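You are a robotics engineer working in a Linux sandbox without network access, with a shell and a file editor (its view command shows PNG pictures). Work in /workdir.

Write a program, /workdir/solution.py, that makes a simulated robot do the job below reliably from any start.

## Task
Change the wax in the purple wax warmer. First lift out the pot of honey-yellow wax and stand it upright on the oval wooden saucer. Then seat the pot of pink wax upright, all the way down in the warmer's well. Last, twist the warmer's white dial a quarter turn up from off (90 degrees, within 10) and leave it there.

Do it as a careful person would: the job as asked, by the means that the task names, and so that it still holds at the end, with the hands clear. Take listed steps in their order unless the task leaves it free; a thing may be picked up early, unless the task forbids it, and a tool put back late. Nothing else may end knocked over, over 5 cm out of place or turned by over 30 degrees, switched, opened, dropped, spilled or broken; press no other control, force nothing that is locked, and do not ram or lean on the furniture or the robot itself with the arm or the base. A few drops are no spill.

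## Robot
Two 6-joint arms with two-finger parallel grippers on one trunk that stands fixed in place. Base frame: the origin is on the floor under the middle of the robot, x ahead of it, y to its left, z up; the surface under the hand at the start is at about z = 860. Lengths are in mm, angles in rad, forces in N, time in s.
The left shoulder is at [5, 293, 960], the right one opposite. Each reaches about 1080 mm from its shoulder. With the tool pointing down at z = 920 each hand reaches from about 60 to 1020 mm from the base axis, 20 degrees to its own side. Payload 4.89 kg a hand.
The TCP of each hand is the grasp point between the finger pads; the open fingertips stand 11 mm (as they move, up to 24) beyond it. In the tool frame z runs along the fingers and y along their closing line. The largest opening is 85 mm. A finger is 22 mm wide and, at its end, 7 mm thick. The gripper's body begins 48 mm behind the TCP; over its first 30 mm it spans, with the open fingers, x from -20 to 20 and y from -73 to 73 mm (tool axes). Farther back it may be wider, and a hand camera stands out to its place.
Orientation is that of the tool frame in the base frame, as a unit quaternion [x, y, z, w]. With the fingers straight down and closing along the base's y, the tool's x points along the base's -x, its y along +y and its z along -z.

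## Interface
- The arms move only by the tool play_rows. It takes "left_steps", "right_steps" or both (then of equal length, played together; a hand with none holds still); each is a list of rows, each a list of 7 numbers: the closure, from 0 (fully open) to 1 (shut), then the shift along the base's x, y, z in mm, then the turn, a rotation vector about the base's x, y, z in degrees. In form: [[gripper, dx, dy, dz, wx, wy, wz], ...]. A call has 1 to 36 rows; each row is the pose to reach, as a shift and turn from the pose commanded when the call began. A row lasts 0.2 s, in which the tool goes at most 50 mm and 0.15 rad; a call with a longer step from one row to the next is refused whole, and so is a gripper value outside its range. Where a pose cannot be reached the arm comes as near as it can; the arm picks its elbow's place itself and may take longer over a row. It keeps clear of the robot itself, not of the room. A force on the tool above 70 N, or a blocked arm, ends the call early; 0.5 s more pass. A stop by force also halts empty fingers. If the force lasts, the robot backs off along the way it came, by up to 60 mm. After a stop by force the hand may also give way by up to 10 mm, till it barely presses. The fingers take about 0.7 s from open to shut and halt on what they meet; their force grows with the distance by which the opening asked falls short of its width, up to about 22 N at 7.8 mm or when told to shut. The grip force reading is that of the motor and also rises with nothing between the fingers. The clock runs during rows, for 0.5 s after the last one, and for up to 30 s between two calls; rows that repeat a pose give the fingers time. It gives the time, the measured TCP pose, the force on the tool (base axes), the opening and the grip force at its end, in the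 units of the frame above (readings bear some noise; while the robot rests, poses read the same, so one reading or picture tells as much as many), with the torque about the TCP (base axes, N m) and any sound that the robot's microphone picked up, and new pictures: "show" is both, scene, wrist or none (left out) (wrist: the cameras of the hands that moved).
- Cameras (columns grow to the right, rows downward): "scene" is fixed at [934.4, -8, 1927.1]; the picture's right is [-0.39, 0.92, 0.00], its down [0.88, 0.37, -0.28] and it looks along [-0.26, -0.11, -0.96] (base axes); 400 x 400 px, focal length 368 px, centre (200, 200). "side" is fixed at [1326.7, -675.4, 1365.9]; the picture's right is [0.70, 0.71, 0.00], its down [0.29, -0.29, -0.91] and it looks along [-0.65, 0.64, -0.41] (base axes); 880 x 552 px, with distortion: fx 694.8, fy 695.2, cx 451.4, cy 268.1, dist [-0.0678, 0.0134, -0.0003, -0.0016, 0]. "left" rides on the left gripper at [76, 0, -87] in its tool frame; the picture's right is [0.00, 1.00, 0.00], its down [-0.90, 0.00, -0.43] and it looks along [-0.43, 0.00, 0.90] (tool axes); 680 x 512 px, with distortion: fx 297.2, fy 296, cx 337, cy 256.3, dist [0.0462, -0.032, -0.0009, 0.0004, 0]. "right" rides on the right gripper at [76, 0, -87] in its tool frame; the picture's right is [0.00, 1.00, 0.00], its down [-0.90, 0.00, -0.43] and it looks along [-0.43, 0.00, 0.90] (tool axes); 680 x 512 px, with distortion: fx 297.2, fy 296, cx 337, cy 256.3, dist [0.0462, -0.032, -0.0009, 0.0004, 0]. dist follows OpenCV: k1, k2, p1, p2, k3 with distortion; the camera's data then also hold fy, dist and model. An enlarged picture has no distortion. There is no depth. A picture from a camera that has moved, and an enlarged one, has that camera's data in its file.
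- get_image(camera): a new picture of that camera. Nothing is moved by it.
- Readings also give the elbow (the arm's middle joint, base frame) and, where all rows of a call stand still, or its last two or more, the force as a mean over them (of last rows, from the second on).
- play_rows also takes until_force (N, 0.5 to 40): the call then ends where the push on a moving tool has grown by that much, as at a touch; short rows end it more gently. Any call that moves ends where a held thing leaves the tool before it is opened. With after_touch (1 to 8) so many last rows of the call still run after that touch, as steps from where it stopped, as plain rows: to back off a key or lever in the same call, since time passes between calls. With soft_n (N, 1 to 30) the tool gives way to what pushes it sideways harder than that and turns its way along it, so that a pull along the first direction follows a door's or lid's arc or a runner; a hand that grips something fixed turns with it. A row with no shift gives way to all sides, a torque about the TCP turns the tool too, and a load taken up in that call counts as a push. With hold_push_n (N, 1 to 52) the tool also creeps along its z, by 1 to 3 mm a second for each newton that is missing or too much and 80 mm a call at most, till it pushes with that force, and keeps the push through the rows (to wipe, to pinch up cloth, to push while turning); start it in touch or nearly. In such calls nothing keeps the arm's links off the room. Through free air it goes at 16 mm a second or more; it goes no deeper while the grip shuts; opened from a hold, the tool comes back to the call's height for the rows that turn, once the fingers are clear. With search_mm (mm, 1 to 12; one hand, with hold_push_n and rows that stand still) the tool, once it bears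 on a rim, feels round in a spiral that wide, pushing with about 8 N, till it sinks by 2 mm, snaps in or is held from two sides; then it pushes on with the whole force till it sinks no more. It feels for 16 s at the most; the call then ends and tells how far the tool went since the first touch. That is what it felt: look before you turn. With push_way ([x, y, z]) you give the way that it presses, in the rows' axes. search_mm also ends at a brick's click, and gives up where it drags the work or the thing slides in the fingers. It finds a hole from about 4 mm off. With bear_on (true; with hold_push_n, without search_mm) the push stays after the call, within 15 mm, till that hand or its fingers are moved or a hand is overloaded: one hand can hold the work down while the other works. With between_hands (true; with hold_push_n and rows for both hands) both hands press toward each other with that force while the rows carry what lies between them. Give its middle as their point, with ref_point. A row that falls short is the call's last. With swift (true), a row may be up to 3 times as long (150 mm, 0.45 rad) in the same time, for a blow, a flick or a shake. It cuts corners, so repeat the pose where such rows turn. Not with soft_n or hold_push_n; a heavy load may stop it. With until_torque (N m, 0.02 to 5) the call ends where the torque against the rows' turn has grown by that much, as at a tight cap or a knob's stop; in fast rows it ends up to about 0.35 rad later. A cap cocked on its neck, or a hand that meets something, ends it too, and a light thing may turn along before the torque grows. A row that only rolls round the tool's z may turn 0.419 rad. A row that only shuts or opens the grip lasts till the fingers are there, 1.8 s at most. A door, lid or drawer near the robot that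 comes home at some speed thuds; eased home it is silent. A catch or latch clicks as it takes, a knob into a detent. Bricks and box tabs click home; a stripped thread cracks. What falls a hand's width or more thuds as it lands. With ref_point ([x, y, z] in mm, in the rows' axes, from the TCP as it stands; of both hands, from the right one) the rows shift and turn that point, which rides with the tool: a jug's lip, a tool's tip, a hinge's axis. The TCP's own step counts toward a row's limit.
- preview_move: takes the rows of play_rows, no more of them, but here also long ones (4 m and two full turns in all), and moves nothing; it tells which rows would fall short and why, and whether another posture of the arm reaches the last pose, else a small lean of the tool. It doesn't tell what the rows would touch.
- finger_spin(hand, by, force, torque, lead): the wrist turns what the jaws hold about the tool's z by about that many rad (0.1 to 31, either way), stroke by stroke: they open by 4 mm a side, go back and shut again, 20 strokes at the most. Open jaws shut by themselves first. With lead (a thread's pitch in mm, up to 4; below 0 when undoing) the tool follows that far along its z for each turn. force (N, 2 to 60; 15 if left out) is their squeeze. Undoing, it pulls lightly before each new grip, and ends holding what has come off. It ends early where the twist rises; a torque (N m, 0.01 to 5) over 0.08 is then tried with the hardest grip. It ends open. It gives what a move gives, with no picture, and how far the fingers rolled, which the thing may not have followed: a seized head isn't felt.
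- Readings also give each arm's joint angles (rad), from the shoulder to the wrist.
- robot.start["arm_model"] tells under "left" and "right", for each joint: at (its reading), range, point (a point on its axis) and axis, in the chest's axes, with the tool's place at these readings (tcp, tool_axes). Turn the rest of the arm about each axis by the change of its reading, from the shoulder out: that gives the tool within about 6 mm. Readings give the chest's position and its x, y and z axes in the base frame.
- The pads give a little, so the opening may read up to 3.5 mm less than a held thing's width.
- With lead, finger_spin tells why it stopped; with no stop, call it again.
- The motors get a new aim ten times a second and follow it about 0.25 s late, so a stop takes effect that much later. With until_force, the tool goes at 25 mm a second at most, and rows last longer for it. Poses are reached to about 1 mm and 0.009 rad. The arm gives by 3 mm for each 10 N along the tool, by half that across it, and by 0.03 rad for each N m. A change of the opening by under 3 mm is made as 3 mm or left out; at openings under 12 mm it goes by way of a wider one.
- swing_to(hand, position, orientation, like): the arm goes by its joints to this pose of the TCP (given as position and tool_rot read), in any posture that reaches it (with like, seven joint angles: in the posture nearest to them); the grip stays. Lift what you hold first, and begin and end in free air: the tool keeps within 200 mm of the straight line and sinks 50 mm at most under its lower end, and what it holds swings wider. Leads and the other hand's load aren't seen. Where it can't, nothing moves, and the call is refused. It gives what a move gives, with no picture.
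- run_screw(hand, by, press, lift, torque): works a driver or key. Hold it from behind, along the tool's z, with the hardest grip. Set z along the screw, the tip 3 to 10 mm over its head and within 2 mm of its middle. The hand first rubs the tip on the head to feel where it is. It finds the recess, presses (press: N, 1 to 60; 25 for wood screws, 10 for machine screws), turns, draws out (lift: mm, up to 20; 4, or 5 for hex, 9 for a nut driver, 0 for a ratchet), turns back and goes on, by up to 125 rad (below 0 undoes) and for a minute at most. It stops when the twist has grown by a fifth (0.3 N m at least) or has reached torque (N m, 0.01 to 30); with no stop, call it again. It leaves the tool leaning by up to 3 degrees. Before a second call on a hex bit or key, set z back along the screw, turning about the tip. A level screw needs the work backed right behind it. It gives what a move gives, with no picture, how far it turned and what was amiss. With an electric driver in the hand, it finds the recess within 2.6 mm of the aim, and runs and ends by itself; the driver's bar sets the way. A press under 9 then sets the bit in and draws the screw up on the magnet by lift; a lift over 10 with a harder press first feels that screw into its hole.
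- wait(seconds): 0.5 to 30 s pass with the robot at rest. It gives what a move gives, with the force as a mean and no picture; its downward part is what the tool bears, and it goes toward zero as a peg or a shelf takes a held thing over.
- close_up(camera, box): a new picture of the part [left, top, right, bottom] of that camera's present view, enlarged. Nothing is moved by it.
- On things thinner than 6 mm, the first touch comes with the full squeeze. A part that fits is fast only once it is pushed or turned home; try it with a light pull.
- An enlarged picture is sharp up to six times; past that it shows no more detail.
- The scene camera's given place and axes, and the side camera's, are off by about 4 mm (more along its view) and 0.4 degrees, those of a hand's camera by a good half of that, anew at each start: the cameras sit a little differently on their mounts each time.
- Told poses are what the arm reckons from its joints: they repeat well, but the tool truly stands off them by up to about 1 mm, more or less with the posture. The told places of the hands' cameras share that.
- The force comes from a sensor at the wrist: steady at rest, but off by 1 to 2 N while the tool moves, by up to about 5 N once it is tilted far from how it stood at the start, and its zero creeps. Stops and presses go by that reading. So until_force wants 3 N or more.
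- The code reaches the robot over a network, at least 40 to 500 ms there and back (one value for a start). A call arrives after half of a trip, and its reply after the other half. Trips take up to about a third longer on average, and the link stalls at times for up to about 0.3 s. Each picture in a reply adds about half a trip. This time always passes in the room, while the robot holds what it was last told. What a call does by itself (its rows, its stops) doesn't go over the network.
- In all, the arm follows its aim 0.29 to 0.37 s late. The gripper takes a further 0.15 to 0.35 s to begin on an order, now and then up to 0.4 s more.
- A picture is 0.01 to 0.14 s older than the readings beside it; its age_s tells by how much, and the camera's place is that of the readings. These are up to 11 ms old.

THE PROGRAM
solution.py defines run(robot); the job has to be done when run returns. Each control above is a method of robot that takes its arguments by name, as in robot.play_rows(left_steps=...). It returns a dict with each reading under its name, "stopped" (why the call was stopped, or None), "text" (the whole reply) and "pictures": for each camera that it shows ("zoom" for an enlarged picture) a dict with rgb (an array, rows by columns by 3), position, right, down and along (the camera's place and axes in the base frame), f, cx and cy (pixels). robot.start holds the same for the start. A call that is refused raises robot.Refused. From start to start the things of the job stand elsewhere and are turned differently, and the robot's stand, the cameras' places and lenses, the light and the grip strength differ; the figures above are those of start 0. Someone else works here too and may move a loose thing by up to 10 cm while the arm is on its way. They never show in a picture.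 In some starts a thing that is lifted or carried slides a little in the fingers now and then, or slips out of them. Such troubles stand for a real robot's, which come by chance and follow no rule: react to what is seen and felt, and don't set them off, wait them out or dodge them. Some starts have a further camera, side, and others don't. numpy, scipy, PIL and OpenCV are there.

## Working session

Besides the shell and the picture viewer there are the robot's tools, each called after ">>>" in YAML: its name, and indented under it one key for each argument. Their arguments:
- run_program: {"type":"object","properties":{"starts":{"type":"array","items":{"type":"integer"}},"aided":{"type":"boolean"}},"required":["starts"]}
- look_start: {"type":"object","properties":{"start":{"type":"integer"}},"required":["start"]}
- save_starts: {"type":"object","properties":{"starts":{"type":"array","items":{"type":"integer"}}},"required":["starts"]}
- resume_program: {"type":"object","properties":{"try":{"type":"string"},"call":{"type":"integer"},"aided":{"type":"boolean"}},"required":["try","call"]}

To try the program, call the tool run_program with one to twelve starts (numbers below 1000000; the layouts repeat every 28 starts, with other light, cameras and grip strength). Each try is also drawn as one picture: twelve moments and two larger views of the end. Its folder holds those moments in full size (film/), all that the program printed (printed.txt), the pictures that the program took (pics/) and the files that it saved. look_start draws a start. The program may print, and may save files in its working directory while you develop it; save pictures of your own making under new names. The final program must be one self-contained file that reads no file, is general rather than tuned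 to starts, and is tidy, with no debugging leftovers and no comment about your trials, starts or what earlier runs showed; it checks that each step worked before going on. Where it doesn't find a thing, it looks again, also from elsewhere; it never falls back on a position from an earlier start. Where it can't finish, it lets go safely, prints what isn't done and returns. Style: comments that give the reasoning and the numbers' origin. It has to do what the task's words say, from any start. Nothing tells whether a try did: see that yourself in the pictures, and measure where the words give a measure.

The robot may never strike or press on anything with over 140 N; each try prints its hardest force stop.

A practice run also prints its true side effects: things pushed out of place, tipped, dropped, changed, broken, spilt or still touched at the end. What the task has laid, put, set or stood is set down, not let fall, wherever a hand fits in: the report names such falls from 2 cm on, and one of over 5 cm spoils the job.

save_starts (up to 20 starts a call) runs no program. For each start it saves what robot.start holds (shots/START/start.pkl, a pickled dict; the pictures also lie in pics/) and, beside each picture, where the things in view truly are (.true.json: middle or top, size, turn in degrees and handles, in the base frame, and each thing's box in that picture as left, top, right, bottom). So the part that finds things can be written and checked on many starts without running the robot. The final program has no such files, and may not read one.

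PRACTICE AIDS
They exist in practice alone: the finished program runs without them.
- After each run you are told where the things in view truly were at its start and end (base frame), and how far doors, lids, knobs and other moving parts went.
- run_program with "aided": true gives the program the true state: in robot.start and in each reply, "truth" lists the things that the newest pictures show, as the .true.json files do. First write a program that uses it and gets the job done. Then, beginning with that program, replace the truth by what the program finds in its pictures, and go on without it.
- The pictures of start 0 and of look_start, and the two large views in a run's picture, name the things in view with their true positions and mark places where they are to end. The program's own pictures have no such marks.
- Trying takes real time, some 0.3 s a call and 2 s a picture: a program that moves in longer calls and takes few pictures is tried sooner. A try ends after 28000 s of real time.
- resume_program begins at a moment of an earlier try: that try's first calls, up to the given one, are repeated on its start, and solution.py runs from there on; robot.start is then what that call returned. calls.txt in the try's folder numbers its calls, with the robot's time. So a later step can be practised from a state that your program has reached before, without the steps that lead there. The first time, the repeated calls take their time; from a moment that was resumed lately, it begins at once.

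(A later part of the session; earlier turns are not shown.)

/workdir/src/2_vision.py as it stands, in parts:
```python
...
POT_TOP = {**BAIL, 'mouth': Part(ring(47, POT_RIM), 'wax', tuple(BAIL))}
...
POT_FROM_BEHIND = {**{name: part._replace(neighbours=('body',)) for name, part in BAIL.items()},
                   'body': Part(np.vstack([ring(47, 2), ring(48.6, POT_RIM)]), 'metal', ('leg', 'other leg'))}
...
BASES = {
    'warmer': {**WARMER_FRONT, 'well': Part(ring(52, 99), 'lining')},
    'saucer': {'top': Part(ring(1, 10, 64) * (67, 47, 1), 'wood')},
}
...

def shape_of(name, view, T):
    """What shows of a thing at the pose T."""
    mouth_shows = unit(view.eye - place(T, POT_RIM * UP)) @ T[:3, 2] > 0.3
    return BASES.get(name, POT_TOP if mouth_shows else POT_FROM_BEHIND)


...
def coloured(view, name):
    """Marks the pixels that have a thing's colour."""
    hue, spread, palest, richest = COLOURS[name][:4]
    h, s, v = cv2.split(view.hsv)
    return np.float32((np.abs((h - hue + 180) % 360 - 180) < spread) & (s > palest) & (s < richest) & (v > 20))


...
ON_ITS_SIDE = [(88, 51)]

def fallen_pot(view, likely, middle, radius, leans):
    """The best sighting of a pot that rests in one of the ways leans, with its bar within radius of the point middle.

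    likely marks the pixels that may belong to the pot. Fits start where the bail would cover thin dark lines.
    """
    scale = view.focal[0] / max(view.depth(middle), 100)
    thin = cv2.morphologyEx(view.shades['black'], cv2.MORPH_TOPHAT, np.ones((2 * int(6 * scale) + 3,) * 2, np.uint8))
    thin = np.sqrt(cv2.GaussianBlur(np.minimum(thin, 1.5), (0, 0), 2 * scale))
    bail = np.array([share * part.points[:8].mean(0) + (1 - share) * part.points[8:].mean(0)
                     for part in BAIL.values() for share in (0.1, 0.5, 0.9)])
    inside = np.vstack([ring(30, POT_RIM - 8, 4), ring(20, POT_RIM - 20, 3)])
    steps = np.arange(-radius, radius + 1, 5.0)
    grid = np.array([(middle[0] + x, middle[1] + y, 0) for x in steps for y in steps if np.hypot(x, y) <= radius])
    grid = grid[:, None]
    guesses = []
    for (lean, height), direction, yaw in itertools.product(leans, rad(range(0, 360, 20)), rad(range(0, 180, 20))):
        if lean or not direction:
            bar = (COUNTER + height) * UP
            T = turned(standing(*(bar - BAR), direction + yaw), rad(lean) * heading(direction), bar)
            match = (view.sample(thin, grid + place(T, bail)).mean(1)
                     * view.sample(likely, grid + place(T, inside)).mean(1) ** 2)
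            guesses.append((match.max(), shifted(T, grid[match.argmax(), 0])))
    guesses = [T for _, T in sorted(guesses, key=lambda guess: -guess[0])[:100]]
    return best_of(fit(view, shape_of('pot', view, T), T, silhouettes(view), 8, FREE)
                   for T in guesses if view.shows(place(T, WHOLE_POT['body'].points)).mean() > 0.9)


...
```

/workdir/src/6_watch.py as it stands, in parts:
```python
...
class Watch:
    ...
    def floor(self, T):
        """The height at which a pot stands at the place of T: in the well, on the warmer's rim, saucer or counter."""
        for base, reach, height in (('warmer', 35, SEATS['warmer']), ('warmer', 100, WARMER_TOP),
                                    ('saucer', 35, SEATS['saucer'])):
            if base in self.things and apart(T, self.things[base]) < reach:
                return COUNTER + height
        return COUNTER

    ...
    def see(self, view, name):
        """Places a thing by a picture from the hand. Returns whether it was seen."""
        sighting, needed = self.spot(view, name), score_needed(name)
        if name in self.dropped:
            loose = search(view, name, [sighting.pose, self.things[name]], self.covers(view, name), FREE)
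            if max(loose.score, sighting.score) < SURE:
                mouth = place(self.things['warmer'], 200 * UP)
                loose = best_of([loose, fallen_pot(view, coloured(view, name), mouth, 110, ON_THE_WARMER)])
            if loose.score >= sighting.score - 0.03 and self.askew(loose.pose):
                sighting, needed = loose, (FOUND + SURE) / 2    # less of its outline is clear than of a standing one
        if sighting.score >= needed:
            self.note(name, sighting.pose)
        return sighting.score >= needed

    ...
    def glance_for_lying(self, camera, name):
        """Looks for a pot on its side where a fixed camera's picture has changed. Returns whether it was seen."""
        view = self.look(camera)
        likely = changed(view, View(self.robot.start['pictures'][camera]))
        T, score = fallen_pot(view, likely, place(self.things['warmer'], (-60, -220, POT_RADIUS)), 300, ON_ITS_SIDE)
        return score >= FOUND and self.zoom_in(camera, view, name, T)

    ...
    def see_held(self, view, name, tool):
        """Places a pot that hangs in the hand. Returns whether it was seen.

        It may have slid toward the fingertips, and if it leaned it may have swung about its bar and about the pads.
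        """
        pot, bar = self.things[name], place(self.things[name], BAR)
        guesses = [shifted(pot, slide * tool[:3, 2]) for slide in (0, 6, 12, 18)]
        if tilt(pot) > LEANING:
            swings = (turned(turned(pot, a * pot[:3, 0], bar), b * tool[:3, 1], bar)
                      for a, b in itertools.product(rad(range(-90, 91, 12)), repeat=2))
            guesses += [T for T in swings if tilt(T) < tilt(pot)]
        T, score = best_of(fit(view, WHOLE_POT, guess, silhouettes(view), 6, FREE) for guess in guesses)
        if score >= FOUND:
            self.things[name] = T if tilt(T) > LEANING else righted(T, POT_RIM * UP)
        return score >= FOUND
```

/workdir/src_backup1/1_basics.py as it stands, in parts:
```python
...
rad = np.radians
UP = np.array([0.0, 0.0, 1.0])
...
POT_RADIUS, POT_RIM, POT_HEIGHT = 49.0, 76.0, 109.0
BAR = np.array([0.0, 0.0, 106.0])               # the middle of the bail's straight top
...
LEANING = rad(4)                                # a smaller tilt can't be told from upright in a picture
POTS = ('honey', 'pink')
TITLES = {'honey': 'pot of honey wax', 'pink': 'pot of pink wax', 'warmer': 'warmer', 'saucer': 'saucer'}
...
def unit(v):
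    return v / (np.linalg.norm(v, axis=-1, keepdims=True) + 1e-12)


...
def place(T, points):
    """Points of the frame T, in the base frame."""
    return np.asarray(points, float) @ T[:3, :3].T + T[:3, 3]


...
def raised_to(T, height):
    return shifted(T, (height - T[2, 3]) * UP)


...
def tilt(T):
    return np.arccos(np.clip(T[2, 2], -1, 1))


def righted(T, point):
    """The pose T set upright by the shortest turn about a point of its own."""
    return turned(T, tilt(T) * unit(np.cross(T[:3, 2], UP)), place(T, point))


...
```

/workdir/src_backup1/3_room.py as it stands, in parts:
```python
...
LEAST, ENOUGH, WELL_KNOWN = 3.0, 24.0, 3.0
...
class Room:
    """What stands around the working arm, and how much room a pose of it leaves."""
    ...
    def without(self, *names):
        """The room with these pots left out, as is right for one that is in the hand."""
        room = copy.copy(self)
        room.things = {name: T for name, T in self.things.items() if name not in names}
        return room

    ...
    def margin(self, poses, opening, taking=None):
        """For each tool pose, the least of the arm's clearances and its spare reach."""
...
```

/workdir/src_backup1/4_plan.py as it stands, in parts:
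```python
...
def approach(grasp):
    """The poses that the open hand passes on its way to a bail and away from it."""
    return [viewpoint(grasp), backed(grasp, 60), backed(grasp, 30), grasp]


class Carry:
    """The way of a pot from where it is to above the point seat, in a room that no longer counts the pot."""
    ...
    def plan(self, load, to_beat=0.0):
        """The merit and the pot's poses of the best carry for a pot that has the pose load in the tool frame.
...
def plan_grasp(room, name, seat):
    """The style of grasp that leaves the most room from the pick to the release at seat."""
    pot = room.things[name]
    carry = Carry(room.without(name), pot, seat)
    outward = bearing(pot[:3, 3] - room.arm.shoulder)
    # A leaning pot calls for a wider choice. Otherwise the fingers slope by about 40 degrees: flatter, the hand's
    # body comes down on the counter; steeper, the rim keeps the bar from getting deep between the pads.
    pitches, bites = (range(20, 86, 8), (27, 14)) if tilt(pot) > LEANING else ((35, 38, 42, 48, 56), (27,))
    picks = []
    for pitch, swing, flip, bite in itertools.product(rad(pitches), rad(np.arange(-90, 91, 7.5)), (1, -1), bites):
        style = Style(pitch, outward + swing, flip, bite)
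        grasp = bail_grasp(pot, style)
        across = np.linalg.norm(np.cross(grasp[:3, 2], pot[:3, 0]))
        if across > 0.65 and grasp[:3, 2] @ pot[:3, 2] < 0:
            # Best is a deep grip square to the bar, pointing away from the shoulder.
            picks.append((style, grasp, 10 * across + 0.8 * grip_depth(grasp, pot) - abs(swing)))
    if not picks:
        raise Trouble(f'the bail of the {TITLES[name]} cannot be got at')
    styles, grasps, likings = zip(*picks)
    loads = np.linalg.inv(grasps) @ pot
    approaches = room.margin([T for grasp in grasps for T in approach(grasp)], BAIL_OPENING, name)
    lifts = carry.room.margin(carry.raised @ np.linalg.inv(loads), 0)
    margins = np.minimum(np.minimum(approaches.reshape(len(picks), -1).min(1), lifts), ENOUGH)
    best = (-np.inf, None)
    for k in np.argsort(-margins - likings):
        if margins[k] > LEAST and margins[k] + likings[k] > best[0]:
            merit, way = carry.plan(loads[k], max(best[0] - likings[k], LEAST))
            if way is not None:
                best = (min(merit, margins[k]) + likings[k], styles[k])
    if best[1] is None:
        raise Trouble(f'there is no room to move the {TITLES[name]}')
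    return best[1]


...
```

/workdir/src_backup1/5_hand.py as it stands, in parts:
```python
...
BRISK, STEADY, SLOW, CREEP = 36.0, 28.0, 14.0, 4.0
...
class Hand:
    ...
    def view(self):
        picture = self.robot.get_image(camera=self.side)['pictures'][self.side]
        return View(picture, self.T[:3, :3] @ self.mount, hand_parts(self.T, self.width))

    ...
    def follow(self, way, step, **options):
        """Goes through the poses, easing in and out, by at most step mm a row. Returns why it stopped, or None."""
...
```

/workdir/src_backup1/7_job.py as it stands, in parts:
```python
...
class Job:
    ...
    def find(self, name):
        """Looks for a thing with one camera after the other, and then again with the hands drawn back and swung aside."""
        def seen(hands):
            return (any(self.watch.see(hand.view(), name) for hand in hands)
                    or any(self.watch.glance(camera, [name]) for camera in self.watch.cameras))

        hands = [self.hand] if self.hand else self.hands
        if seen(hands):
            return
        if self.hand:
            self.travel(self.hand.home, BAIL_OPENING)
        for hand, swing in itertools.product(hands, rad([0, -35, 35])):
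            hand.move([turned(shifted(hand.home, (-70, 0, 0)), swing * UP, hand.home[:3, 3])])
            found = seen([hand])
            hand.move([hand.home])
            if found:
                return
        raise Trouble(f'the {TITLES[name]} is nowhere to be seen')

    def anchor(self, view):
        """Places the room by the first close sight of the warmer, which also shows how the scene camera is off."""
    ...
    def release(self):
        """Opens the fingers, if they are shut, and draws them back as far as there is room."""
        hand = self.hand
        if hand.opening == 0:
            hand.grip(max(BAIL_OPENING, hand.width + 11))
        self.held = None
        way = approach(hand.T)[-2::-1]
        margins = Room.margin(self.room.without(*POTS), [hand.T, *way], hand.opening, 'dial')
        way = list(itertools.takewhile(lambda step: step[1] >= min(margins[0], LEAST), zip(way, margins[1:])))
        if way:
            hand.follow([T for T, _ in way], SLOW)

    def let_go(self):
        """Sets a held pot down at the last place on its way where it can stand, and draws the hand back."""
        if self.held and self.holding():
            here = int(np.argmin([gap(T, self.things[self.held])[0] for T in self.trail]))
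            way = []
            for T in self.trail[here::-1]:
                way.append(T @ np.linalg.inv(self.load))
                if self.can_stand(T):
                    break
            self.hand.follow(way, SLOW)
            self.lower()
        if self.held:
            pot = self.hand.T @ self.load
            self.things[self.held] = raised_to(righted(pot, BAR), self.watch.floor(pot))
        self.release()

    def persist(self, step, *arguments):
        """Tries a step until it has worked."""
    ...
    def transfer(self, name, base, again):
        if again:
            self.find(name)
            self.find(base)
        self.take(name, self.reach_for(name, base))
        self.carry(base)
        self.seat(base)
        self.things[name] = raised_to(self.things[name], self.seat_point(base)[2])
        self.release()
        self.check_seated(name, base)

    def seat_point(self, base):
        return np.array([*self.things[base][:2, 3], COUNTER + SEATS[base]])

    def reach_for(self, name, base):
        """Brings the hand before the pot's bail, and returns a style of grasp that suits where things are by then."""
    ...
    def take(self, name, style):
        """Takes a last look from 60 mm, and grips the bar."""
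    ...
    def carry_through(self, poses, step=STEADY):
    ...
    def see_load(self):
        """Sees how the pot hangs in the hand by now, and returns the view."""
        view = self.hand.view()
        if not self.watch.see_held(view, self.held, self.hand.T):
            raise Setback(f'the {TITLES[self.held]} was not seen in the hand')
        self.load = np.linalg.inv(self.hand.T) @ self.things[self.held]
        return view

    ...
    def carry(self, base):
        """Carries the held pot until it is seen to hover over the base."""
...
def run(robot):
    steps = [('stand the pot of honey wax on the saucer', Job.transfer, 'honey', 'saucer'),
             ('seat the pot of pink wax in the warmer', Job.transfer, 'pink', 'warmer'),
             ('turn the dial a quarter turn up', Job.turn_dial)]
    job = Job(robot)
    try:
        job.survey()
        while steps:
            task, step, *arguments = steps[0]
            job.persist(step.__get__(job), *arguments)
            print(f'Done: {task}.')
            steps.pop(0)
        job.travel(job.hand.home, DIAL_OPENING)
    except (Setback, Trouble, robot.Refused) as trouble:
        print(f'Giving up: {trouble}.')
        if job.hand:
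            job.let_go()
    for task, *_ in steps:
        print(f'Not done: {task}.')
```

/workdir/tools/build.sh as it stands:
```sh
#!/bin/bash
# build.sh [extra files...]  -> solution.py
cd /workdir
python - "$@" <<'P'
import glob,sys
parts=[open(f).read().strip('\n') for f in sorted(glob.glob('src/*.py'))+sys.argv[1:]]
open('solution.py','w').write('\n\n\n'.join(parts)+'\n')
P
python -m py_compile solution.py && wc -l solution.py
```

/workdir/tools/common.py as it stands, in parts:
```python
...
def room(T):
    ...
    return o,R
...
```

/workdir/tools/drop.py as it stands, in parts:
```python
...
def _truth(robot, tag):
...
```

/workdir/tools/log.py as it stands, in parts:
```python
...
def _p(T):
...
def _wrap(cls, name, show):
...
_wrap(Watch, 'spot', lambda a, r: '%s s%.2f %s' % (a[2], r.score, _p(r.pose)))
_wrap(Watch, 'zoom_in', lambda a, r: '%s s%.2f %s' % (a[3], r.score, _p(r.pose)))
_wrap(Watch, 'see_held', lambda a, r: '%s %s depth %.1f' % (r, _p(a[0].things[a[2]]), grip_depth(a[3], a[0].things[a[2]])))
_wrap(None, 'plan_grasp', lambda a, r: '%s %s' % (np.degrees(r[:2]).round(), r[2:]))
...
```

```bash
cd /workdir; python - <<'P'
def sub(path, old, new):
    s=open(path).read()
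    assert s.count(old)==1, (path, s.count(old), old[:60])
    open(path,'w').write(s.replace(old,new))
v='src/2_vision.py'
sub(v,'''    mouth_shows = unit(view.eye - place(T, POT_RIM * UP)) @ T[:3, 2] > 0.3
    return BASES.get(name, POT_TOP if mouth_shows else POT_FROM_BEHIND)
''','''    turned_away = tilt(T) > LEANING and unit(view.eye - place(T, POT_RIM * UP)) @ T[:3, 2] < 0.3
    return BASES.get(name, POT_FROM_BEHIND if turned_away else POT_TOP)
''')
sub(v,"def fallen_pot(view, likely, middle, radius, leans):","def fallen_pot(view, name, likely, middle, radius, leans):")
sub(v,"shape_of('pot', view, T)","shape_of(name, view, T)")
w='src/6_watch.py'
sub(w,"fallen_pot(view, coloured(view, name), mouth","fallen_pot(view, name, coloured(view, name), mouth")
sub(w,'''        T, score = fallen_pot(view, likely, place(self.things['warmer'], (-60, -220, POT_RADIUS)), 300, ON_ITS_SIDE)
''','''        free_counter = place(self.things['warmer'], (-60, -220, POT_RADIUS))
        T, score = fallen_pot(view, name, likely, free_counter, 300, ON_ITS_SIDE)
''')
b='src/1_basics.py'
sub(b,'''POTS = (''','''LYING = rad(60)                                 # a pot topples from about 50 degrees on
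POTS = (''')
p='src/4_plan.py'
sub(p,'''    pitches, bites = (range(20, 86, 8), (27, 14)) if tilt(pot) > LEANING else ((35, 38, 42, 48, 56), (27,))
    picks = []
    for pitch, swing, flip, bite in itertools.product(rad(pitches), rad(np.arange(-90, 91, 7.5)), (1, -1), bites):
''','''    if tilt(pot) > LEANING:
        pitches, swings, bites = range(20, 86, 8), range(-180, 180, 10), (27, 14)
    else:
        pitches, swings, bites = (35, 38, 42, 48, 56), np.arange(-90, 91, 7.5), (27,)
    picks = []
    for pitch, swing, flip, bite in itertools.product(rad(pitches), rad(swings), (1, -1), bites):
''')
sub(p,'''            merit, way = carry.plan(loads[k], max(best[0] - likings[k], LEAST))
''','''            merit, way = (ENOUGH, 1) if tilt(pot) > LYING else carry.plan(loads[k], max(best[0] - likings[k], LEAST))
''')
j='src/7_job.py'
sub(j,'''            if found:
                return
        raise Trouble''','''            if found:
                return
        if name in self.watch.dropped and any(self.watch.glance_for_lying(camera, name) for camera in self.watch.cameras):
            return
        raise Trouble''')
sub(j,'''        way = approach(hand.T)[-2::-1]
        margins = Room.margin(self.room.without(*POTS), [hand.T, *way], hand.opening, 'dial')
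        way = list(itertools.takewhile(lambda step: step[1] >= min(margins[0], LEAST), zip(way, margins[1:])))
        if way:
            hand.follow([T for T, _ in way], SLOW)
''','''        way = approach(hand.T)[::-1]
        margins = self.room.without(*POTS).margin(way, hand.opening, 'dial')
        free = np.logical_and.accumulate(margins >= min(margins[0], LEAST))
        hand.follow(way[:free.sum()], SLOW)
''')
sub(j,'''            self.things[self.held] = raised_to(righted(pot, BAR), self.watch.floor(pot))
''','''            self.things[self.held] = raised_to(righted(pot, BAR), self.watch.floor(pot))
            self.watch.dropped.add(self.held)
''')
sub(j,'''        self.take(name, self.reach_for(name, base))
        self.carry(base)
''','''        self.take(name, self.reach_for(name, base))
        if tilt(self.things[name]) > LEANING:
            self.carry_through(Carry(self.room.without(name), self.things[name], self.seat_point(base)).raised[None], SLOW)
            self.see_load()
        self.carry(base)
''')
sub(j,'''    steps = [('stand the pot of honey wax on the saucer', Job.transfer, 'honey', 'saucer'),
             ('seat the pot of pink wax in the warmer', Job.transfer, 'pink', 'warmer'),
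             ('turn the dial a quarter turn up', Job.turn_dial)]
    job = Job(robot)
''','''    job = Job(robot)
    steps = [('stand the pot of honey wax on the saucer', job.transfer, 'honey', 'saucer'),
             ('seat the pot of pink wax in the warmer', job.transfer, 'pink', 'warmer'),
             ('turn the dial a quarter turn up', job.turn_dial)]
''')
sub(j,"job.persist(step.__get__(job), *arguments)","job.persist(step, *arguments)")
l='tools/log.py'
sub(l,"""_wrap(Watch, 'zoom_in', lambda a, r: '%s s%.2f %s' % (a[3], r.score, _p(r.pose)))
""","""_wrap(Watch, 'zoom_in', lambda a, r: '%s %s %s' % (a[3], r, _p(a[0].things.get(a[3]))))
_wrap(Watch, 'see', lambda a, r: '%s %s %s' % (a[2], r, _p(a[0].things.get(a[2]))))
_wrap(None, 'search', lambda a, r: '   %s n%d s%.2f %s' % (a[1], len(a[2]), r.score, _p(r.pose)))
_wrap(None, 'fallen_pot', lambda a, r: '   %s s%.2f %s' % (a[1], r.score, _p(r.pose)))
""")
d='tools/drop.py'
s=open(d).read()
s+='''
_see_load = Job.see_load
def _see_load2(self):
    try:
        return _see_load(self)
    finally:
        if self.held in self.watch.dropped: _truth(self.watch.robot, 'held')
Job.see_load = _see_load2
'''
open(d,'w').write(s)
P
cp /tmp/plan.py tools/plan_many.py
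cat > tools/plan_one.py <<'P'
def PLAN(rng):
    name = POTS[rng.integers(2)]
    return [(name, rng.uniform(12, 120)) for _ in range(5)][:NDROPS]
NDROPS = 5
P
grep -c DROP runs/010_start7*/printed.txt; tools/build.sh tools/log.py tools/drop.py tools/plan_one.py
```

```text
runs/010_start71/printed.txt:1
runs/010_start72/printed.txt:1
runs/010_start73/printed.txt:1
runs/010_start74/printed.txt:1
runs/010_start75/printed.txt:1
runs/010_start76/printed.txt:1
runs/010_start77/printed.txt:1
runs/010_start78/printed.txt:1
1439 solution.py
```

```bash
cd /workdir; sed -i 's/^NDROPS = 5/NDROPS = 1/' tools/plan_one.py; tools/build.sh tools/log.py tools/drop.py tools/plan_one.py
```

```text
1439 solution.py
```

>>> run_program:
  starts: [71,72,73,74,75,76,77]
  aided: true

```text
start 71: the program ran to its end; ended at 64 s after 42 calls; force stops 0; side effects: wax pot honey tipped; wax pot honey was dropped, not set down; picture: runs/011_start71/film.png
truly, at the start (base frame, mm): honey wax pot middle [1032.0, -184.0, 948.0], turned -45.0 degrees; soap saucer middle [535.0, -284.0, 864.0], turned 102.0 degrees; rose wax pot middle [810.0, -531.0, 915.0], turned 103.0 degrees; wax warmer well top [1032.0, -184.0, 894.0], turned -45.0 degrees; wax warmer dial middle [966.0, -250.0, 898.0], turned to 0.0 degrees (shut 0.0, open 180.0); skin care fridge door middle [620.0, 67.0, 991.0], turned to 0.0 degrees (shut 0.0, open 110.0); eye gel jar middle [672.0, 177.0, 1010.0], turned -45.0 degrees; jade face stone middle [535.0, -10.0, 864.0], turned -30.0 degrees; clay mask jar cap middle [601.0, -78.0, 902.0], turned -45.0 degrees; skin care fridge middle [704.0, 152.0, 995.0], turned -45.0 degrees; clay mask jar middle [601.0, -78.0, 882.0], turned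 -45.0 degrees; jewellery chest bottom drawer middle [779.0, 227.0, 1285.0], slid to 0.0 (shut 0.0, open 90.0); jewellery chest middle drawer middle [779.0, 227.0, 1327.0], slid to 0.0 (shut 0.0, open 90.0)
truly, at the end (base frame, mm): honey wax pot middle [783.0, -305.0, 904.0], turned -77.0 degrees; soap saucer middle [535.0, -284.0, 864.0], turned 102.0 degrees; rose wax pot middle [810.0, -531.0, 915.0], turned 103.0 degrees; wax warmer well top [1032.0, -184.0, 894.0], turned -45.0 degrees; wax warmer dial middle [966.0, -250.0, 898.0], turned to 0.0 degrees (shut 0.0, open 180.0); skin care fridge door middle [620.0, 67.0, 991.0], turned to 0.0 degrees (shut 0.0, open 110.0); eye gel jar middle [672.0, 177.0, 1010.0], turned -45.0 degrees; jade face stone middle [535.0, -10.0, 864.0], turned -30.0 degrees; clay mask jar cap middle [601.0, -78.0, 902.0], turned -45.0 degrees; skin care fridge middle [704.0, 152.0, 995.0], turned -45.0 degrees; clay mask jar middle [601.0, -78.0, 882.0], turned -45.0 degrees; jewellery chest bottom drawer middle [779.0, 227.0, 1285.0], slid to 0.0 (shut 0.0, open 90.0); jewellery chest middle drawer middle [779.0, 227.0, 1327.0], slid to 0.0 (shut 0.0, open 90.0)
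truly, parts that move: wax warmer dial turns from 0 (shut) to 180 (open) degrees: 0 at the start, 0 to 0 on the way, 0 at the end; skin care fridge door turns from 0 (shut) to 110 (open) degrees: 0 at the start, 0 to 0 on the way, 0 at the end; jewellery chest bottom drawer slides from 0 (shut) to 90 (open) mm: 0 at the start, 0 to 0 on the way, 0 at the end; jewellery chest middle drawer slides from 0 (shut) to 90 (open) mm: 0 at the start, 0 to 0 on the way, 0 at the end; facial steamer nozzle turns from -25 (shut) to 20 (open) degrees: 0.2 at the start, 0.2 to 0.2 on the way, 0.2 at the end; facial steamer switch turns from -11 (shut) to 11 (open) degrees: -11 at the start, -11 to -11 on the way, -11 at the end
  DROP honey 98
  truth honey wax pot [783.0, -305.0, 904.0] tilt 146
Trying again: the pot of honey wax slipped out of the fingers.
Giving up: the pot of honey wax is nowhere to be seen.
Not done: stand the pot of honey wax on the saucer.
Not done: seat the pot of pink wax in the warmer.
Not done: turn the dial a quarter turn up.

start 72: the program ran to its end; ended at 321 s after 281 calls; force stops 0; side effects: none; picture: runs/011_start72/film.png
truly, at the start (base frame, mm): honey wax pot middle [1032.0, -113.0, 948.0], turned -45.0 degrees; soap saucer middle [607.0, -230.0, 864.0], turned -35.0 degrees; rose wax pot middle [762.0, -440.0, 915.0], turned -145.0 degrees; wax warmer well top [1032.0, -113.0, 894.0], turned -45.0 degrees; wax warmer dial middle [966.0, -180.0, 898.0], turned to 0.0 degrees (shut 0.0, open 180.0); skin care fridge door middle [620.0, 138.0, 991.0], turned to 0.0 degrees (shut 0.0, open 110.0); clay mask jar cap middle [601.0, -7.0, 902.0], turned -45.0 degrees; jade face stone middle [535.0, 61.0,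 864.0], turned -30.0 degrees; clay mask jar middle [601.0, -7.0, 882.0], turned -45.0 degrees; skin care fridge middle [704.0, 223.0, 995.0], turned -45.0 degrees; jewellery chest bottom drawer middle [779.0, 298.0, 1285.0], slid to 0.0 (shut 0.0, open 90.0); facial steamer nozzle middle [821.0, -13.0, 1044.0], turned to 0.2 degrees (shut -25.0, open 20.0); jewellery chest middle drawer middle [779.0, 298.0, 1327.0], slid to 0.0 (shut 0.0, open 90.0); jewellery chest middle [781.0, 301.0, 1335.0], turned -45.0 degrees; jewellery chest top drawer middle [779.0, 298.0, 1369.0], slid to 0.0 (shut 0.0, open 90.0); filling cup middle [728.0, -106.0, 903.0], turned -45.0 degrees
truly, at the end (base frame, mm): honey wax pot middle [970.0, -128.0, 1014.0], turned -41.0 degrees; soap saucer middle [607.0, -230.0, 864.0], turned -35.0 degrees; rose wax pot middle [762.0, -440.0, 915.0], turned -145.0 degrees; wax warmer dial middle [966.0, -180.0, 898.0], turned to 0.0 degrees (shut 0.0, open 180.0); skin care fridge door middle [620.0, 138.0, 991.0], turned to 0.0 degrees (shut 0.0, open 110.0); clay mask jar cap middle [601.0, -7.0, 902.0], turned -45.0 degrees; jade face stone middle [535.0, 61.0, 864.0], turned -30.0 degrees; clay mask jar middle [601.0, -7.0, 882.0], turned -45.0 degrees; skin care fridge middle [704.0, 223.0, 995.0], turned -45.0 degrees; jewellery chest bottom drawer middle [779.0, 298.0, 1285.0], slid to 0.0 (shut 0.0, open 90.0); facial steamer nozzle middle [821.0, -13.0, 1044.0], turned to 0.2 degrees (shut -25.0, open 20.0); jewellery chest middle drawer middle [779.0, 298.0, 1327.0], slid to 0.0 (shut 0.0, open 90.0); jewellery chest middle [781.0, 301.0, 1335.0], turned -45.0 degrees; jewellery chest top drawer middle [779.0, 298.0, 1369.0], slid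 to 0.0 (shut 0.0, open 90.0); lipstick cap middle [1067.0, -30.0, 1321.0], turned 0.0 degrees; lipstick middle [1067.0, -30.0, 1304.0], turned 0.0 degrees
truly, parts that move: wax warmer dial turns from 0 (shut) to 180 (open) degrees: 0 at the start, 0 to 0 on the way, 0 at the end; skin care fridge door turns from 0 (shut) to 110 (open) degrees: 0 at the start, 0 to 0 on the way, 0 at the end; jewellery chest bottom drawer slides from 0 (shut) to 90 (open) mm: 0 at the start, 0 to 0 on the way, 0 at the end; facial steamer nozzle turns from -25 (shut) to 20 (open) degrees: 0.2 at the start, 0.2 to 0.2 on the way, 0.2 at the end; jewellery chest middle drawer slides from 0 (shut) to 90 (open) mm: 0 at the start, 0 to 0 on the way, 0 at the end; jewellery chest top drawer slides from 0 (shut) to 90 (open) mm: 0 at the start, 0 to 0 on the way, 0 at the end; facial steamer switch turns from -11 (shut) to 11 (open) degrees: -11 at the start, -11 to -11 on the way, -11 at the end; nail remover flip top turns from 0 (shut) to 150 (open) degrees: -0 at the start, -0 to -0 on the way, -0 at the end
  DROP honey 80
Trying again: the pot of honey wax slipped out of the fingers.
Trying again: the pot of honey wax was not seen to stay in one place.
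Trying again: the pot of honey wax was not seen to stay in one place.
Trying again: the pot of honey wax was not seen to stay in one place.
Trying again: the pot of honey wax was not seen to stay in one place.
Trying again: the pot of honey wax was not seen to stay in one place.
Trying again: the pot of honey wax was not seen to stay in one place.
Trying again: the pot of honey wax was not seen to stay in one place.
Giving up: it went wrong 8 times.
Not done: stand the pot of honey wax on the saucer.
Not done: seat the pot of pink wax in the warmer.
Not done: turn the dial a quarter turn up.

start 73: the program ran to its end; ended at 369 s after 280 calls; force stops 0; side effects: none; picture: runs/011_start73/film.png
truly, at the start (base frame, mm): honey wax pot middle [1032.0, -184.0, 948.0], turned -45.0 degrees; soap saucer middle [621.0, -443.0, 864.0], turned 34.0 degrees; rose wax pot middle [763.0, -332.0, 915.0], turned -28.0 degrees; wax warmer well top [1032.0, -184.0, 894.0], turned -45.0 degrees; wax warmer dial middle [966.0, -250.0, 898.0], turned to 0.0 degrees (shut 0.0, open 180.0); skin care fridge door middle [620.0, 67.0, 991.0], turned to 0.0 degrees (shut 0.0, open 110.0); eye gel jar cap middle [672.0, 177.0, 1026.0], turned -45.0 degrees; eye gel jar middle [672.0, 177.0, 1010.0], turned -45.0 degrees; jade face stone middle [535.0, -10.0, 864.0], turned -30.0 degrees; clay mask jar cap middle [601.0, -78.0, 902.0], turned -45.0 degrees; serum bottle middle [728.0, 120.0, 1030.0], turned -45.0 degrees; clay mask jar middle [601.0, -78.0, 882.0], turned -45.0 degrees; skin care fridge middle [704.0, 152.0, 995.0], turned -45.0 degrees; jewellery chest bottom drawer middle [779.0, 227.0, 1285.0], slid to 0.0 (shut 0.0, open 90.0);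 jewellery chest middle drawer middle [779.0, 227.0, 1327.0], slid to 0.0 (shut 0.0, open 90.0)
truly, at the end (base frame, mm): honey wax pot middle [1013.0, -240.0, 1014.0], turned -44.0 degrees; soap saucer middle [621.0, -443.0, 864.0], turned 34.0 degrees; rose wax pot middle [763.0, -332.0, 915.0], turned -28.0 degrees; wax warmer dial middle [966.0, -250.0, 898.0], turned to 0.0 degrees (shut 0.0, open 180.0); skin care fridge door middle [620.0, 67.0, 991.0], turned to 0.0 degrees (shut 0.0, open 110.0); eye gel jar cap middle [672.0, 177.0, 1026.0], turned -45.0 degrees; eye gel jar middle [672.0, 177.0, 1010.0], turned -45.0 degrees; jade face stone middle [535.0, -10.0, 864.0], turned -30.0 degrees; clay mask jar cap middle [601.0, -78.0, 902.0], turned -45.0 degrees; serum bottle middle [728.0, 120.0, 1030.0], turned -45.0 degrees; clay mask jar middle [601.0, -78.0, 882.0], turned -45.0 degrees; skin care fridge middle [704.0, 152.0, 995.0], turned -45.0 degrees; lipstick cap middle [1067.0, -101.0, 1321.0], turned 0.0 degrees; jewellery chest bottom drawer middle [779.0, 227.0, 1285.0], slid to 0.0 (shut 0.0, open 90.0); lipstick middle [1067.0, -101.0, 1304.0], turned 0.0 degrees; jewellery chest middle drawer middle [779.0, 227.0, 1327.0], slid to 0.0 (shut 0.0, open 90.0)
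truly, parts that move: wax warmer dial turns from 0 (shut) to 180 (open) degrees: 0 at the start, 0 to 0 on the way, 0 at the end; skin care fridge door turns from 0 (shut) to 110 (open) degrees: 0 at the start, 0 to 0 on the way, 0 at the end; jewellery chest bottom drawer slides from 0 (shut) to 90 (open) mm: 0 at the start, 0 to 0 on the way, 0 at the end; jewellery chest middle drawer slides from 0 (shut) to 90 (open) mm: 0 at the start, 0 to 0 on the way, 0 at the end; facial steamer nozzle turns from -25 (shut) to 20 (open) degrees: 0.2 at the start, 0.2 to 0.2 on the way, 0.2 at the end; facial steamer switch turns from -11 (shut) to 11 (open) degrees: -11 at the start, -11 to -11 on the way, -11 at the end
  DROP honey 79
Trying again: the pot of honey wax slipped out of the fingers.
Trying again: the pot of honey wax was not seen to stay in one place.
Trying again: the pot of honey wax was not seen to stay in one place.
Trying again: the pot of honey wax was not seen to stay in one place.
Trying again: the pot of honey wax was not seen to stay in one place.
Trying again: the pot of honey wax was not seen to stay in one place.
Trying again: the pot of honey wax was not seen to stay in one place.
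Trying again: the pot of honey wax was not seen to stay in one place.
Giving up: it went wrong 8 times.
Not done: stand the pot of honey wax on the saucer.
Not done: seat the pot of pink wax in the warmer.
Not done: turn the dial a quarter turn up.

start 74: the program ran to its end; ended at 158 s after 85 calls; force stops 0; side effects: none; picture: runs/011_start74/film.png
truly, at the start (base frame, mm): honey wax pot middle [997.0, -148.0, 948.0], turned -45.0 degrees; soap saucer middle [405.0, -185.0, 864.0], turned 63.0 degrees; rose wax pot middle [756.0, -487.0, 915.0], turned 17.0 degrees; wax warmer well top [997.0, -148.0, 894.0], turned -45.0 degrees; wax warmer dial middle [931.0, -215.0, 898.0], turned to 0.0 degrees (shut 0.0, open 180.0); skin care fridge door middle [584.0, 103.0, 991.0], turned to 0.0 degrees (shut 0.0, open 110.0); clay mask jar cap middle [566.0, -42.0, 902.0], turned -45.0 degrees; skin care fridge middle [668.0, 187.0, 995.0], turned -45.0 degrees; jade face stone middle [500.0, 26.0, 864.0], turned -30.0 degrees; clay mask jar middle [566.0, -42.0, 882.0], turned -45.0 degrees; facial steamer nozzle middle [786.0, -49.0, 1044.0], turned to 0.2 degrees (shut -25.0, open 20.0); jewellery chest bottom drawer middle [743.0, 263.0, 1285.0], slid to 0.0 (shut 0.0, open 90.0); jewellery chest middle drawer middle [743.0, 263.0, 1327.0], slid to 0.0 (shut 0.0, open 90.0); jewellery chest middle [746.0, 265.0, 1335.0], turned -45.0 degrees; face wash bottle middle [841.0, 141.0, 1342.0], turned -46.0 degrees; filling cup middle [693.0, -141.0, 903.0], turned -45.0 degrees
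truly, at the end (base frame, mm): honey wax pot middle [405.0, -184.0, 924.0], turned 1.0 degrees; soap saucer middle [405.0, -185.0, 864.0], turned 63.0 degrees; rose wax pot middle [997.0, -148.0, 948.0], turned 83.0 degrees; wax warmer dial middle [931.0, -215.0, 898.0], turned to 0.0 degrees (shut 0.0, open 180.0); skin care fridge door middle [584.0, 103.0, 991.0], turned to 0.0 degrees (shut 0.0, open 110.0); lipstick middle [1032.0, -66.0, 1304.0], turned 0.0 degrees; lipstick cap middle [1032.0, -66.0, 1321.0], turned 0.0 degrees; facial steamer nozzle middle [786.0, -49.0, 1044.0], turned to 0.2 degrees (shut -25.0, open 20.0); nail remover bottle middle [1002.0, -12.0, 1337.0], turned -40.0 degrees; nail polish bottle middle [1113.0, -95.0, 1290.0], turned 22.0 degrees; clay mask jar cap middle [566.0, -42.0, 902.0], turned -45.0 degrees; skin care fridge middle [668.0, 187.0, 995.0], turned -45.0 degrees; nail polish bottle cap middle [1113.0, -95.0, 1321.0], turned 22.0 degrees; jade face stone middle [500.0, 26.0, 864.0], turned -30.0 degrees; clay mask jar middle [566.0, -42.0, 882.0], turned -45.0 degrees; eye cream jar middle [891.0, 78.0, 1293.0], turned -17.0 degrees
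truly, parts that move: wax warmer dial turns from 0 (shut) to 180 (open) degrees: 0 at the start, 0 to 0 on the way, 0 at the end; skin care fridge door turns from 0 (shut) to 110 (open) degrees: 0 at the start, 0 to 0 on the way, 0 at the end; facial steamer nozzle turns from -25 (shut) to 20 (open) degrees: 0.2 at the start, 0.2 to 0.2 on the way, 0.2 at the end; jewellery chest bottom drawer slides from 0 (shut) to 90 (open) mm: 0 at the start, 0 to 0 on the way, 0 at the end; jewellery chest middle drawer slides from 0 (shut) to 90 (open) mm: 0 at the start, 0 to 0 on the way, 0 at the end; facial steamer switch turns from -11 (shut) to 11 (open) degrees: -11 at the start, -11 to -11 on the way, -11 at the end; night mask tube flip top turns from 0 (shut) to 150 (open) degrees: -0 at the start, -0 to -0 on the way, -0 at the end
Done: stand the pot of honey wax on the saucer.
  DROP pink 116
  truth rose wax pot [753.0, -539.0, 908.0] tilt 88
Trying again: the pot of pink wax slipped out of the fingers.
  truth rose wax pot [737.0, -466.0, 944.0] tilt 8
Done: seat the pot of pink wax in the warmer.
Giving up: there is no room to turn the dial.
Not done: turn the dial a quarter turn up.

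start 75: the program ran to its end; ended at 231 s after 103 calls; force stops 0; side effects: none; picture: runs/011_start75/film.png
truly, at the start (base frame, mm): honey wax pot middle [997.0, -148.0, 948.0], turned -45.0 degrees; soap saucer middle [421.0, -238.0, 864.0], turned -122.0 degrees; rose wax pot middle [703.0, -345.0, 915.0], turned 19.0 degrees; wax warmer well top [997.0, -148.0, 894.0], turned -45.0 degrees; wax warmer dial middle [931.0, -215.0, 898.0], turned to 0.0 degrees (shut 0.0, open 180.0); skin care fridge door middle [584.0, 103.0, 991.0], turned to 0.0 degrees (shut 0.0, open 110.0); eye gel jar cap middle [636.0, 212.0, 1026.0], turned -45.0 degrees; eye gel jar middle [636.0, 212.0, 1010.0], turned -45.0 degrees; serum bottle middle [693.0, 156.0, 1030.0], turned -45.0 degrees; skin care fridge middle [668.0, 187.0, 995.0], turned -45.0 degrees; clay mask jar cap middle [566.0, -42.0, 902.0], turned -45.0 degrees; jade face stone middle [500.0, 26.0, 864.0], turned -30.0 degrees; jewellery chest bottom drawer middle [743.0, 263.0, 1285.0], slid to 0.0 (shut 0.0, open 90.0); clay mask jar middle [566.0, -42.0, 882.0], turned -45.0 degrees; jewellery chest middle drawer middle [743.0, 263.0, 1327.0], slid to 0.0 (shut 0.0, open 90.0); jewellery chest middle [746.0, 265.0, 1335.0], turned -45.0 degrees
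truly, at the end (base frame, mm): honey wax pot middle [433.0, -240.0, 924.0], turned -131.0 degrees; soap saucer middle [421.0, -238.0, 864.0], turned -122.0 degrees; rose wax pot middle [997.0, -149.0, 949.0], turned 19.0 degrees; wax warmer well top [997.0, -149.0, 894.0], turned -45.0 degrees; wax warmer dial middle [930.0, -215.0, 898.0], turned to 89.0 degrees (shut 0.0, open 180.0); skin care fridge door middle [584.0, 103.0, 991.0], turned to 0.0 degrees (shut 0.0, open 110.0); eye gel jar cap middle [636.0, 212.0, 1026.0], turned -45.0 degrees; eye gel jar middle [636.0, 212.0, 1010.0], turned -45.0 degrees; serum bottle middle [693.0, 156.0, 1030.0], turned -45.0 degrees; skin care fridge middle [668.0, 187.0, 995.0], turned -45.0 degrees; clay mask jar cap middle [566.0, -42.0, 902.0], turned -45.0 degrees; jade face stone middle [500.0, 26.0, 864.0], turned -30.0 degrees; jewellery chest bottom drawer middle [743.0, 263.0, 1285.0], slid to 0.0 (shut 0.0, open 90.0); clay mask jar middle [566.0, -42.0, 882.0], turned -45.0 degrees; jewellery chest middle drawer middle [743.0, 263.0, 1327.0], slid to 0.0 (shut 0.0, open 90.0); jewellery chest middle [746.0, 265.0, 1335.0], turned -45.0 degrees
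truly, parts that move: wax warmer dial turns from 0 (shut) to 180 (open) degrees: 0 at the start, 0 to 89 on the way, 89 at the end; skin care fridge door turns from 0 (shut) to 110 (open) degrees: 0 at the start, 0 to 0 on the way, 0 at the end; jewellery chest bottom drawer slides from 0 (shut) to 90 (open) mm: 0 at the start, 0 to 0 on the way, 0 at the end; jewellery chest middle drawer slides from 0 (shut) to 90 (open) mm: 0 at the start, 0 to 0 on the way, 0 at the end; facial steamer nozzle turns from -25 (shut) to 20 (open) degrees: 0.2 at the start, 0.2 to 0.2 on the way, 0.2 at the end; make-up chest top drawer slides from 0 (shut) to 540 (open) mm: 0 at the start, 0 to 0 on the way, 0 at the end; night mask tube flip top turns from 0 (shut) to 150 (open) degrees: -0 at the start, -0 to -0 on the way, -0 at the end; facial steamer switch turns from -11 (shut) to 11 (open) degrees: -11 at the start, -11 to -11 on the way, -11 at the end
  DROP honey 119
  truth honey wax pot [740.0, -464.0, 909.0] tilt 88
Trying again: the pot of honey wax slipped out of the fingers.
Trying again: the pot of honey wax is no longer where it was.
  truth honey wax pot [803.0, -468.0, 950.0] tilt 22
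Done: stand the pot of honey wax on the saucer.
Done: seat the pot of pink wax in the warmer.
Done: turn the dial a quarter turn up.

start 76: the program ran to its end; ended at 337 s after 290 calls; force stops 0; side effects: none; picture: runs/011_start76/film.png
truly, at the start (base frame, mm): honey wax pot middle [997.0, -148.0, 948.0], turned -45.0 degrees; soap saucer middle [752.0, -415.0, 864.0], turned 138.0 degrees; rose wax pot middle [822.0, -209.0, 915.0], turned 0.0 degrees; wax warmer well top [997.0, -148.0, 894.0], turned -45.0 degrees; wax warmer dial middle [931.0, -215.0, 898.0], turned to 0.0 degrees (shut 0.0, open 180.0); skin care fridge door middle [584.0, 103.0, 991.0], turned to 0.0 degrees (shut 0.0, open 110.0); clay mask jar cap middle [566.0, -42.0, 902.0], turned -45.0 degrees; jade face stone middle [500.0, 26.0, 864.0], turned -30.0 degrees; skin care fridge middle [668.0, 187.0, 995.0], turned -45.0 degrees; clay mask jar middle [566.0, -42.0, 882.0], turned -45.0 degrees; facial steamer nozzle middle [786.0, -49.0, 1044.0], turned to 0.2 degrees (shut -25.0, open 20.0); jewellery chest bottom drawer middle [743.0, 263.0, 1285.0], slid to 0.0 (shut 0.0, open 90.0); jewellery chest middle drawer middle [743.0, 263.0, 1327.0], slid to 0.0 (shut 0.0, open 90.0); facial steamer switch middle [763.0, -26.0, 902.0], turned to -11.0 degrees (shut -11.0, open 11.0); filling cup middle [693.0, -141.0, 903.0], turned -45.0 degrees; jewellery chest middle [746.0, 265.0, 1335.0], turned -45.0 degrees
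truly, at the end (base frame, mm): honey wax pot middle [754.0, -414.0, 924.0], turned -43.0 degrees; soap saucer middle [752.0, -415.0, 864.0], turned 138.0 degrees; rose wax pot middle [959.0, -144.0, 1013.0], turned -19.0 degrees; wax warmer dial middle [931.0, -215.0, 898.0], turned to 0.0 degrees (shut 0.0, open 180.0); skin care fridge door middle [584.0, 103.0, 991.0], turned to 0.0 degrees (shut 0.0, open 110.0); clay mask jar cap middle [566.0, -42.0, 902.0], turned -45.0 degrees; jade face stone middle [500.0, 26.0, 864.0], turned -30.0 degrees; skin care fridge middle [668.0, 187.0, 995.0], turned -45.0 degrees; lipstick middle [1032.0, -66.0, 1304.0], turned 0.0 degrees; clay mask jar middle [566.0, -42.0, 882.0], turned -45.0 degrees; lipstick cap middle [1032.0, -66.0, 1321.0], turned 0.0 degrees; nail polish bottle middle [1113.0, -95.0, 1290.0], turned 22.0 degrees; nail polish bottle cap middle [1113.0, -95.0, 1321.0], turned 22.0 degrees; nail remover bottle middle [1002.0, -12.0, 1337.0], turned -40.0 degrees; facial steamer nozzle middle [786.0, -49.0, 1044.0], turned to 0.2 degrees (shut -25.0, open 20.0); press-on nail middle [929.0, -373.0, 875.0], turned -51.0 degrees
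truly, parts that move: wax warmer dial turns from 0 (shut) to 180 (open) degrees: 0 at the start, 0 to 0 on the way, 0 at the end; skin care fridge door turns from 0 (shut) to 110 (open) degrees: 0 at the start, 0 to 0 on the way, 0 at the end; facial steamer nozzle turns from -25 (shut) to 20 (open) degrees: 0.2 at the start, 0.2 to 0.2 on the way, 0.2 at the end; jewellery chest bottom drawer slides from 0 (shut) to 90 (open) mm: 0 at the start, 0 to 0 on the way, 0 at the end; jewellery chest middle drawer slides from 0 (shut) to 90 (open) mm: 0 at the start, 0 to 0 on the way, 0 at the end; facial steamer switch turns from -11 (shut) to 11 (open) degrees: -11 at the start, -11 to -11 on the way, -11 at the end
Done: stand the pot of honey wax on the saucer.
  DROP pink 52
Trying again: the pot of pink wax slipped out of the fingers.
Trying again: the pot of pink wax was not seen to stay in one place.
Trying again: the pot of pink wax was not seen to stay in one place.
Trying again: the pot of pink wax was not seen to stay in one place.
Trying again: the pot of pink wax was not seen to stay in one place.
Trying again: the pot of pink wax was not seen to stay in one place.
Trying again: the pot of pink wax was not seen to stay in one place.
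Trying again: the pot of pink wax was not seen to stay in one place.
Giving up: it went wrong 8 times.
Not done: seat the pot of pink wax in the warmer.
Not done: turn the dial a quarter turn up.

start 77: the program ran to its end; ended at 196 s after 118 calls; force stops 0; side effects: none; picture: runs/011_start77/film.png
truly, at the start (base frame, mm): honey wax pot middle [997.0, -148.0, 948.0], turned -45.0 degrees; soap saucer middle [742.0, -489.0, 864.0], turned -70.0 degrees; rose wax pot middle [805.0, -262.0, 915.0], turned -148.0 degrees; wax warmer well top [997.0, -148.0, 894.0], turned -45.0 degrees; wax warmer dial middle [931.0, -215.0, 898.0], turned to 0.0 degrees (shut 0.0, open 180.0); skin care fridge door middle [584.0, 103.0, 991.0], turned to 0.0 degrees (shut 0.0, open 110.0); clay mask jar cap middle [566.0, -42.0, 902.0], turned -45.0 degrees; jade face stone middle [500.0, 26.0, 864.0], turned -30.0 degrees; eye gel jar middle [636.0, 212.0, 1010.0], turned -45.0 degrees; clay mask jar middle [566.0, -42.0, 882.0], turned -45.0 degrees; skin care fridge middle [668.0, 187.0, 995.0], turned -45.0 degrees; jewellery chest bottom drawer middle [743.0, 263.0, 1285.0], slid to 0.0 (shut 0.0, open 90.0); facial steamer nozzle middle [786.0, -49.0, 1044.0], turned to 0.2 degrees (shut -25.0, open 20.0); jewellery chest middle drawer middle [743.0, 263.0, 1327.0], slid to 0.0 (shut 0.0, open 90.0)
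truly, at the end (base frame, mm): honey wax pot middle [745.0, -489.0, 924.0], turned -44.0 degrees; soap saucer middle [742.0, -489.0, 864.0], turned -70.0 degrees; rose wax pot middle [997.0, -149.0, 949.0], turned 130.0 degrees; wax warmer well top [997.0, -149.0, 894.0], turned -45.0 degrees; wax warmer dial middle [931.0, -216.0, 898.0], turned to 89.2 degrees (shut 0.0, open 180.0); skin care fridge door middle [584.0, 103.0, 991.0], turned to 0.0 degrees (shut 0.0, open 110.0); clay mask jar cap middle [566.0, -42.0, 902.0], turned -45.0 degrees; jade face stone middle [500.0, 26.0, 864.0], turned -30.0 degrees; eye gel jar middle [636.0, 212.0, 1010.0], turned -45.0 degrees; clay mask jar middle [566.0, -42.0, 882.0], turned -45.0 degrees; skin care fridge middle [668.0, 187.0, 995.0], turned -45.0 degrees; jewellery chest bottom drawer middle [743.0, 263.0, 1285.0], slid to 0.0 (shut 0.0, open 90.0); facial steamer nozzle middle [786.0, -49.0, 1044.0], turned to 0.2 degrees (shut -25.0, open 20.0); jewellery chest middle drawer middle [743.0, 263.0, 1327.0], slid to 0.0 (shut 0.0, open 90.0)
truly, parts that move: wax warmer dial turns from 0 (shut) to 180 (open) degrees: 0 at the start, 0 to 89.2 on the way, 89.2 at the end; skin care fridge door turns from 0 (shut) to 110 (open) degrees: 0 at the start, 0 to 0 on the way, 0 at the end; jewellery chest bottom drawer slides from 0 (shut) to 90 (open) mm: 0 at the start, 0 to 0 on the way, 0 at the end; facial steamer nozzle turns from -25 (shut) to 20 (open) degrees: 0.2 at the start, 0.2 to 0.2 on the way, 0.2 at the end; jewellery chest middle drawer slides from 0 (shut) to 90 (open) mm: 0 at the start, 0 to 0 on the way, 0 at the end; facial steamer switch turns from -11 (shut) to 11 (open) degrees: -11 at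 the start, -11 to -11 on the way, -11 at the end; nail lamp start button slides from 0 (shut) to 4 (open) mm: -0 at the start, -0 to -0 on the way, -0 at the end; night mask tube flip top turns from 0 (shut) to 150 (open) degrees: -0 at the start, -0 to -0 on the way, -0 at the end
Done: stand the pot of honey wax on the saucer.
Trying again: the pot of pink wax is no longer where it was.
  DROP pink 83
  truth rose wax pot [948.0, -347.0, 908.0] tilt 88
Trying again: the pot of pink wax slipped out of the fingers.
Trying again: the pot of pink wax slipped out of the fingers.
Done: seat the pot of pink wax in the warmer.
Done: turn the dial a quarter turn up.
```

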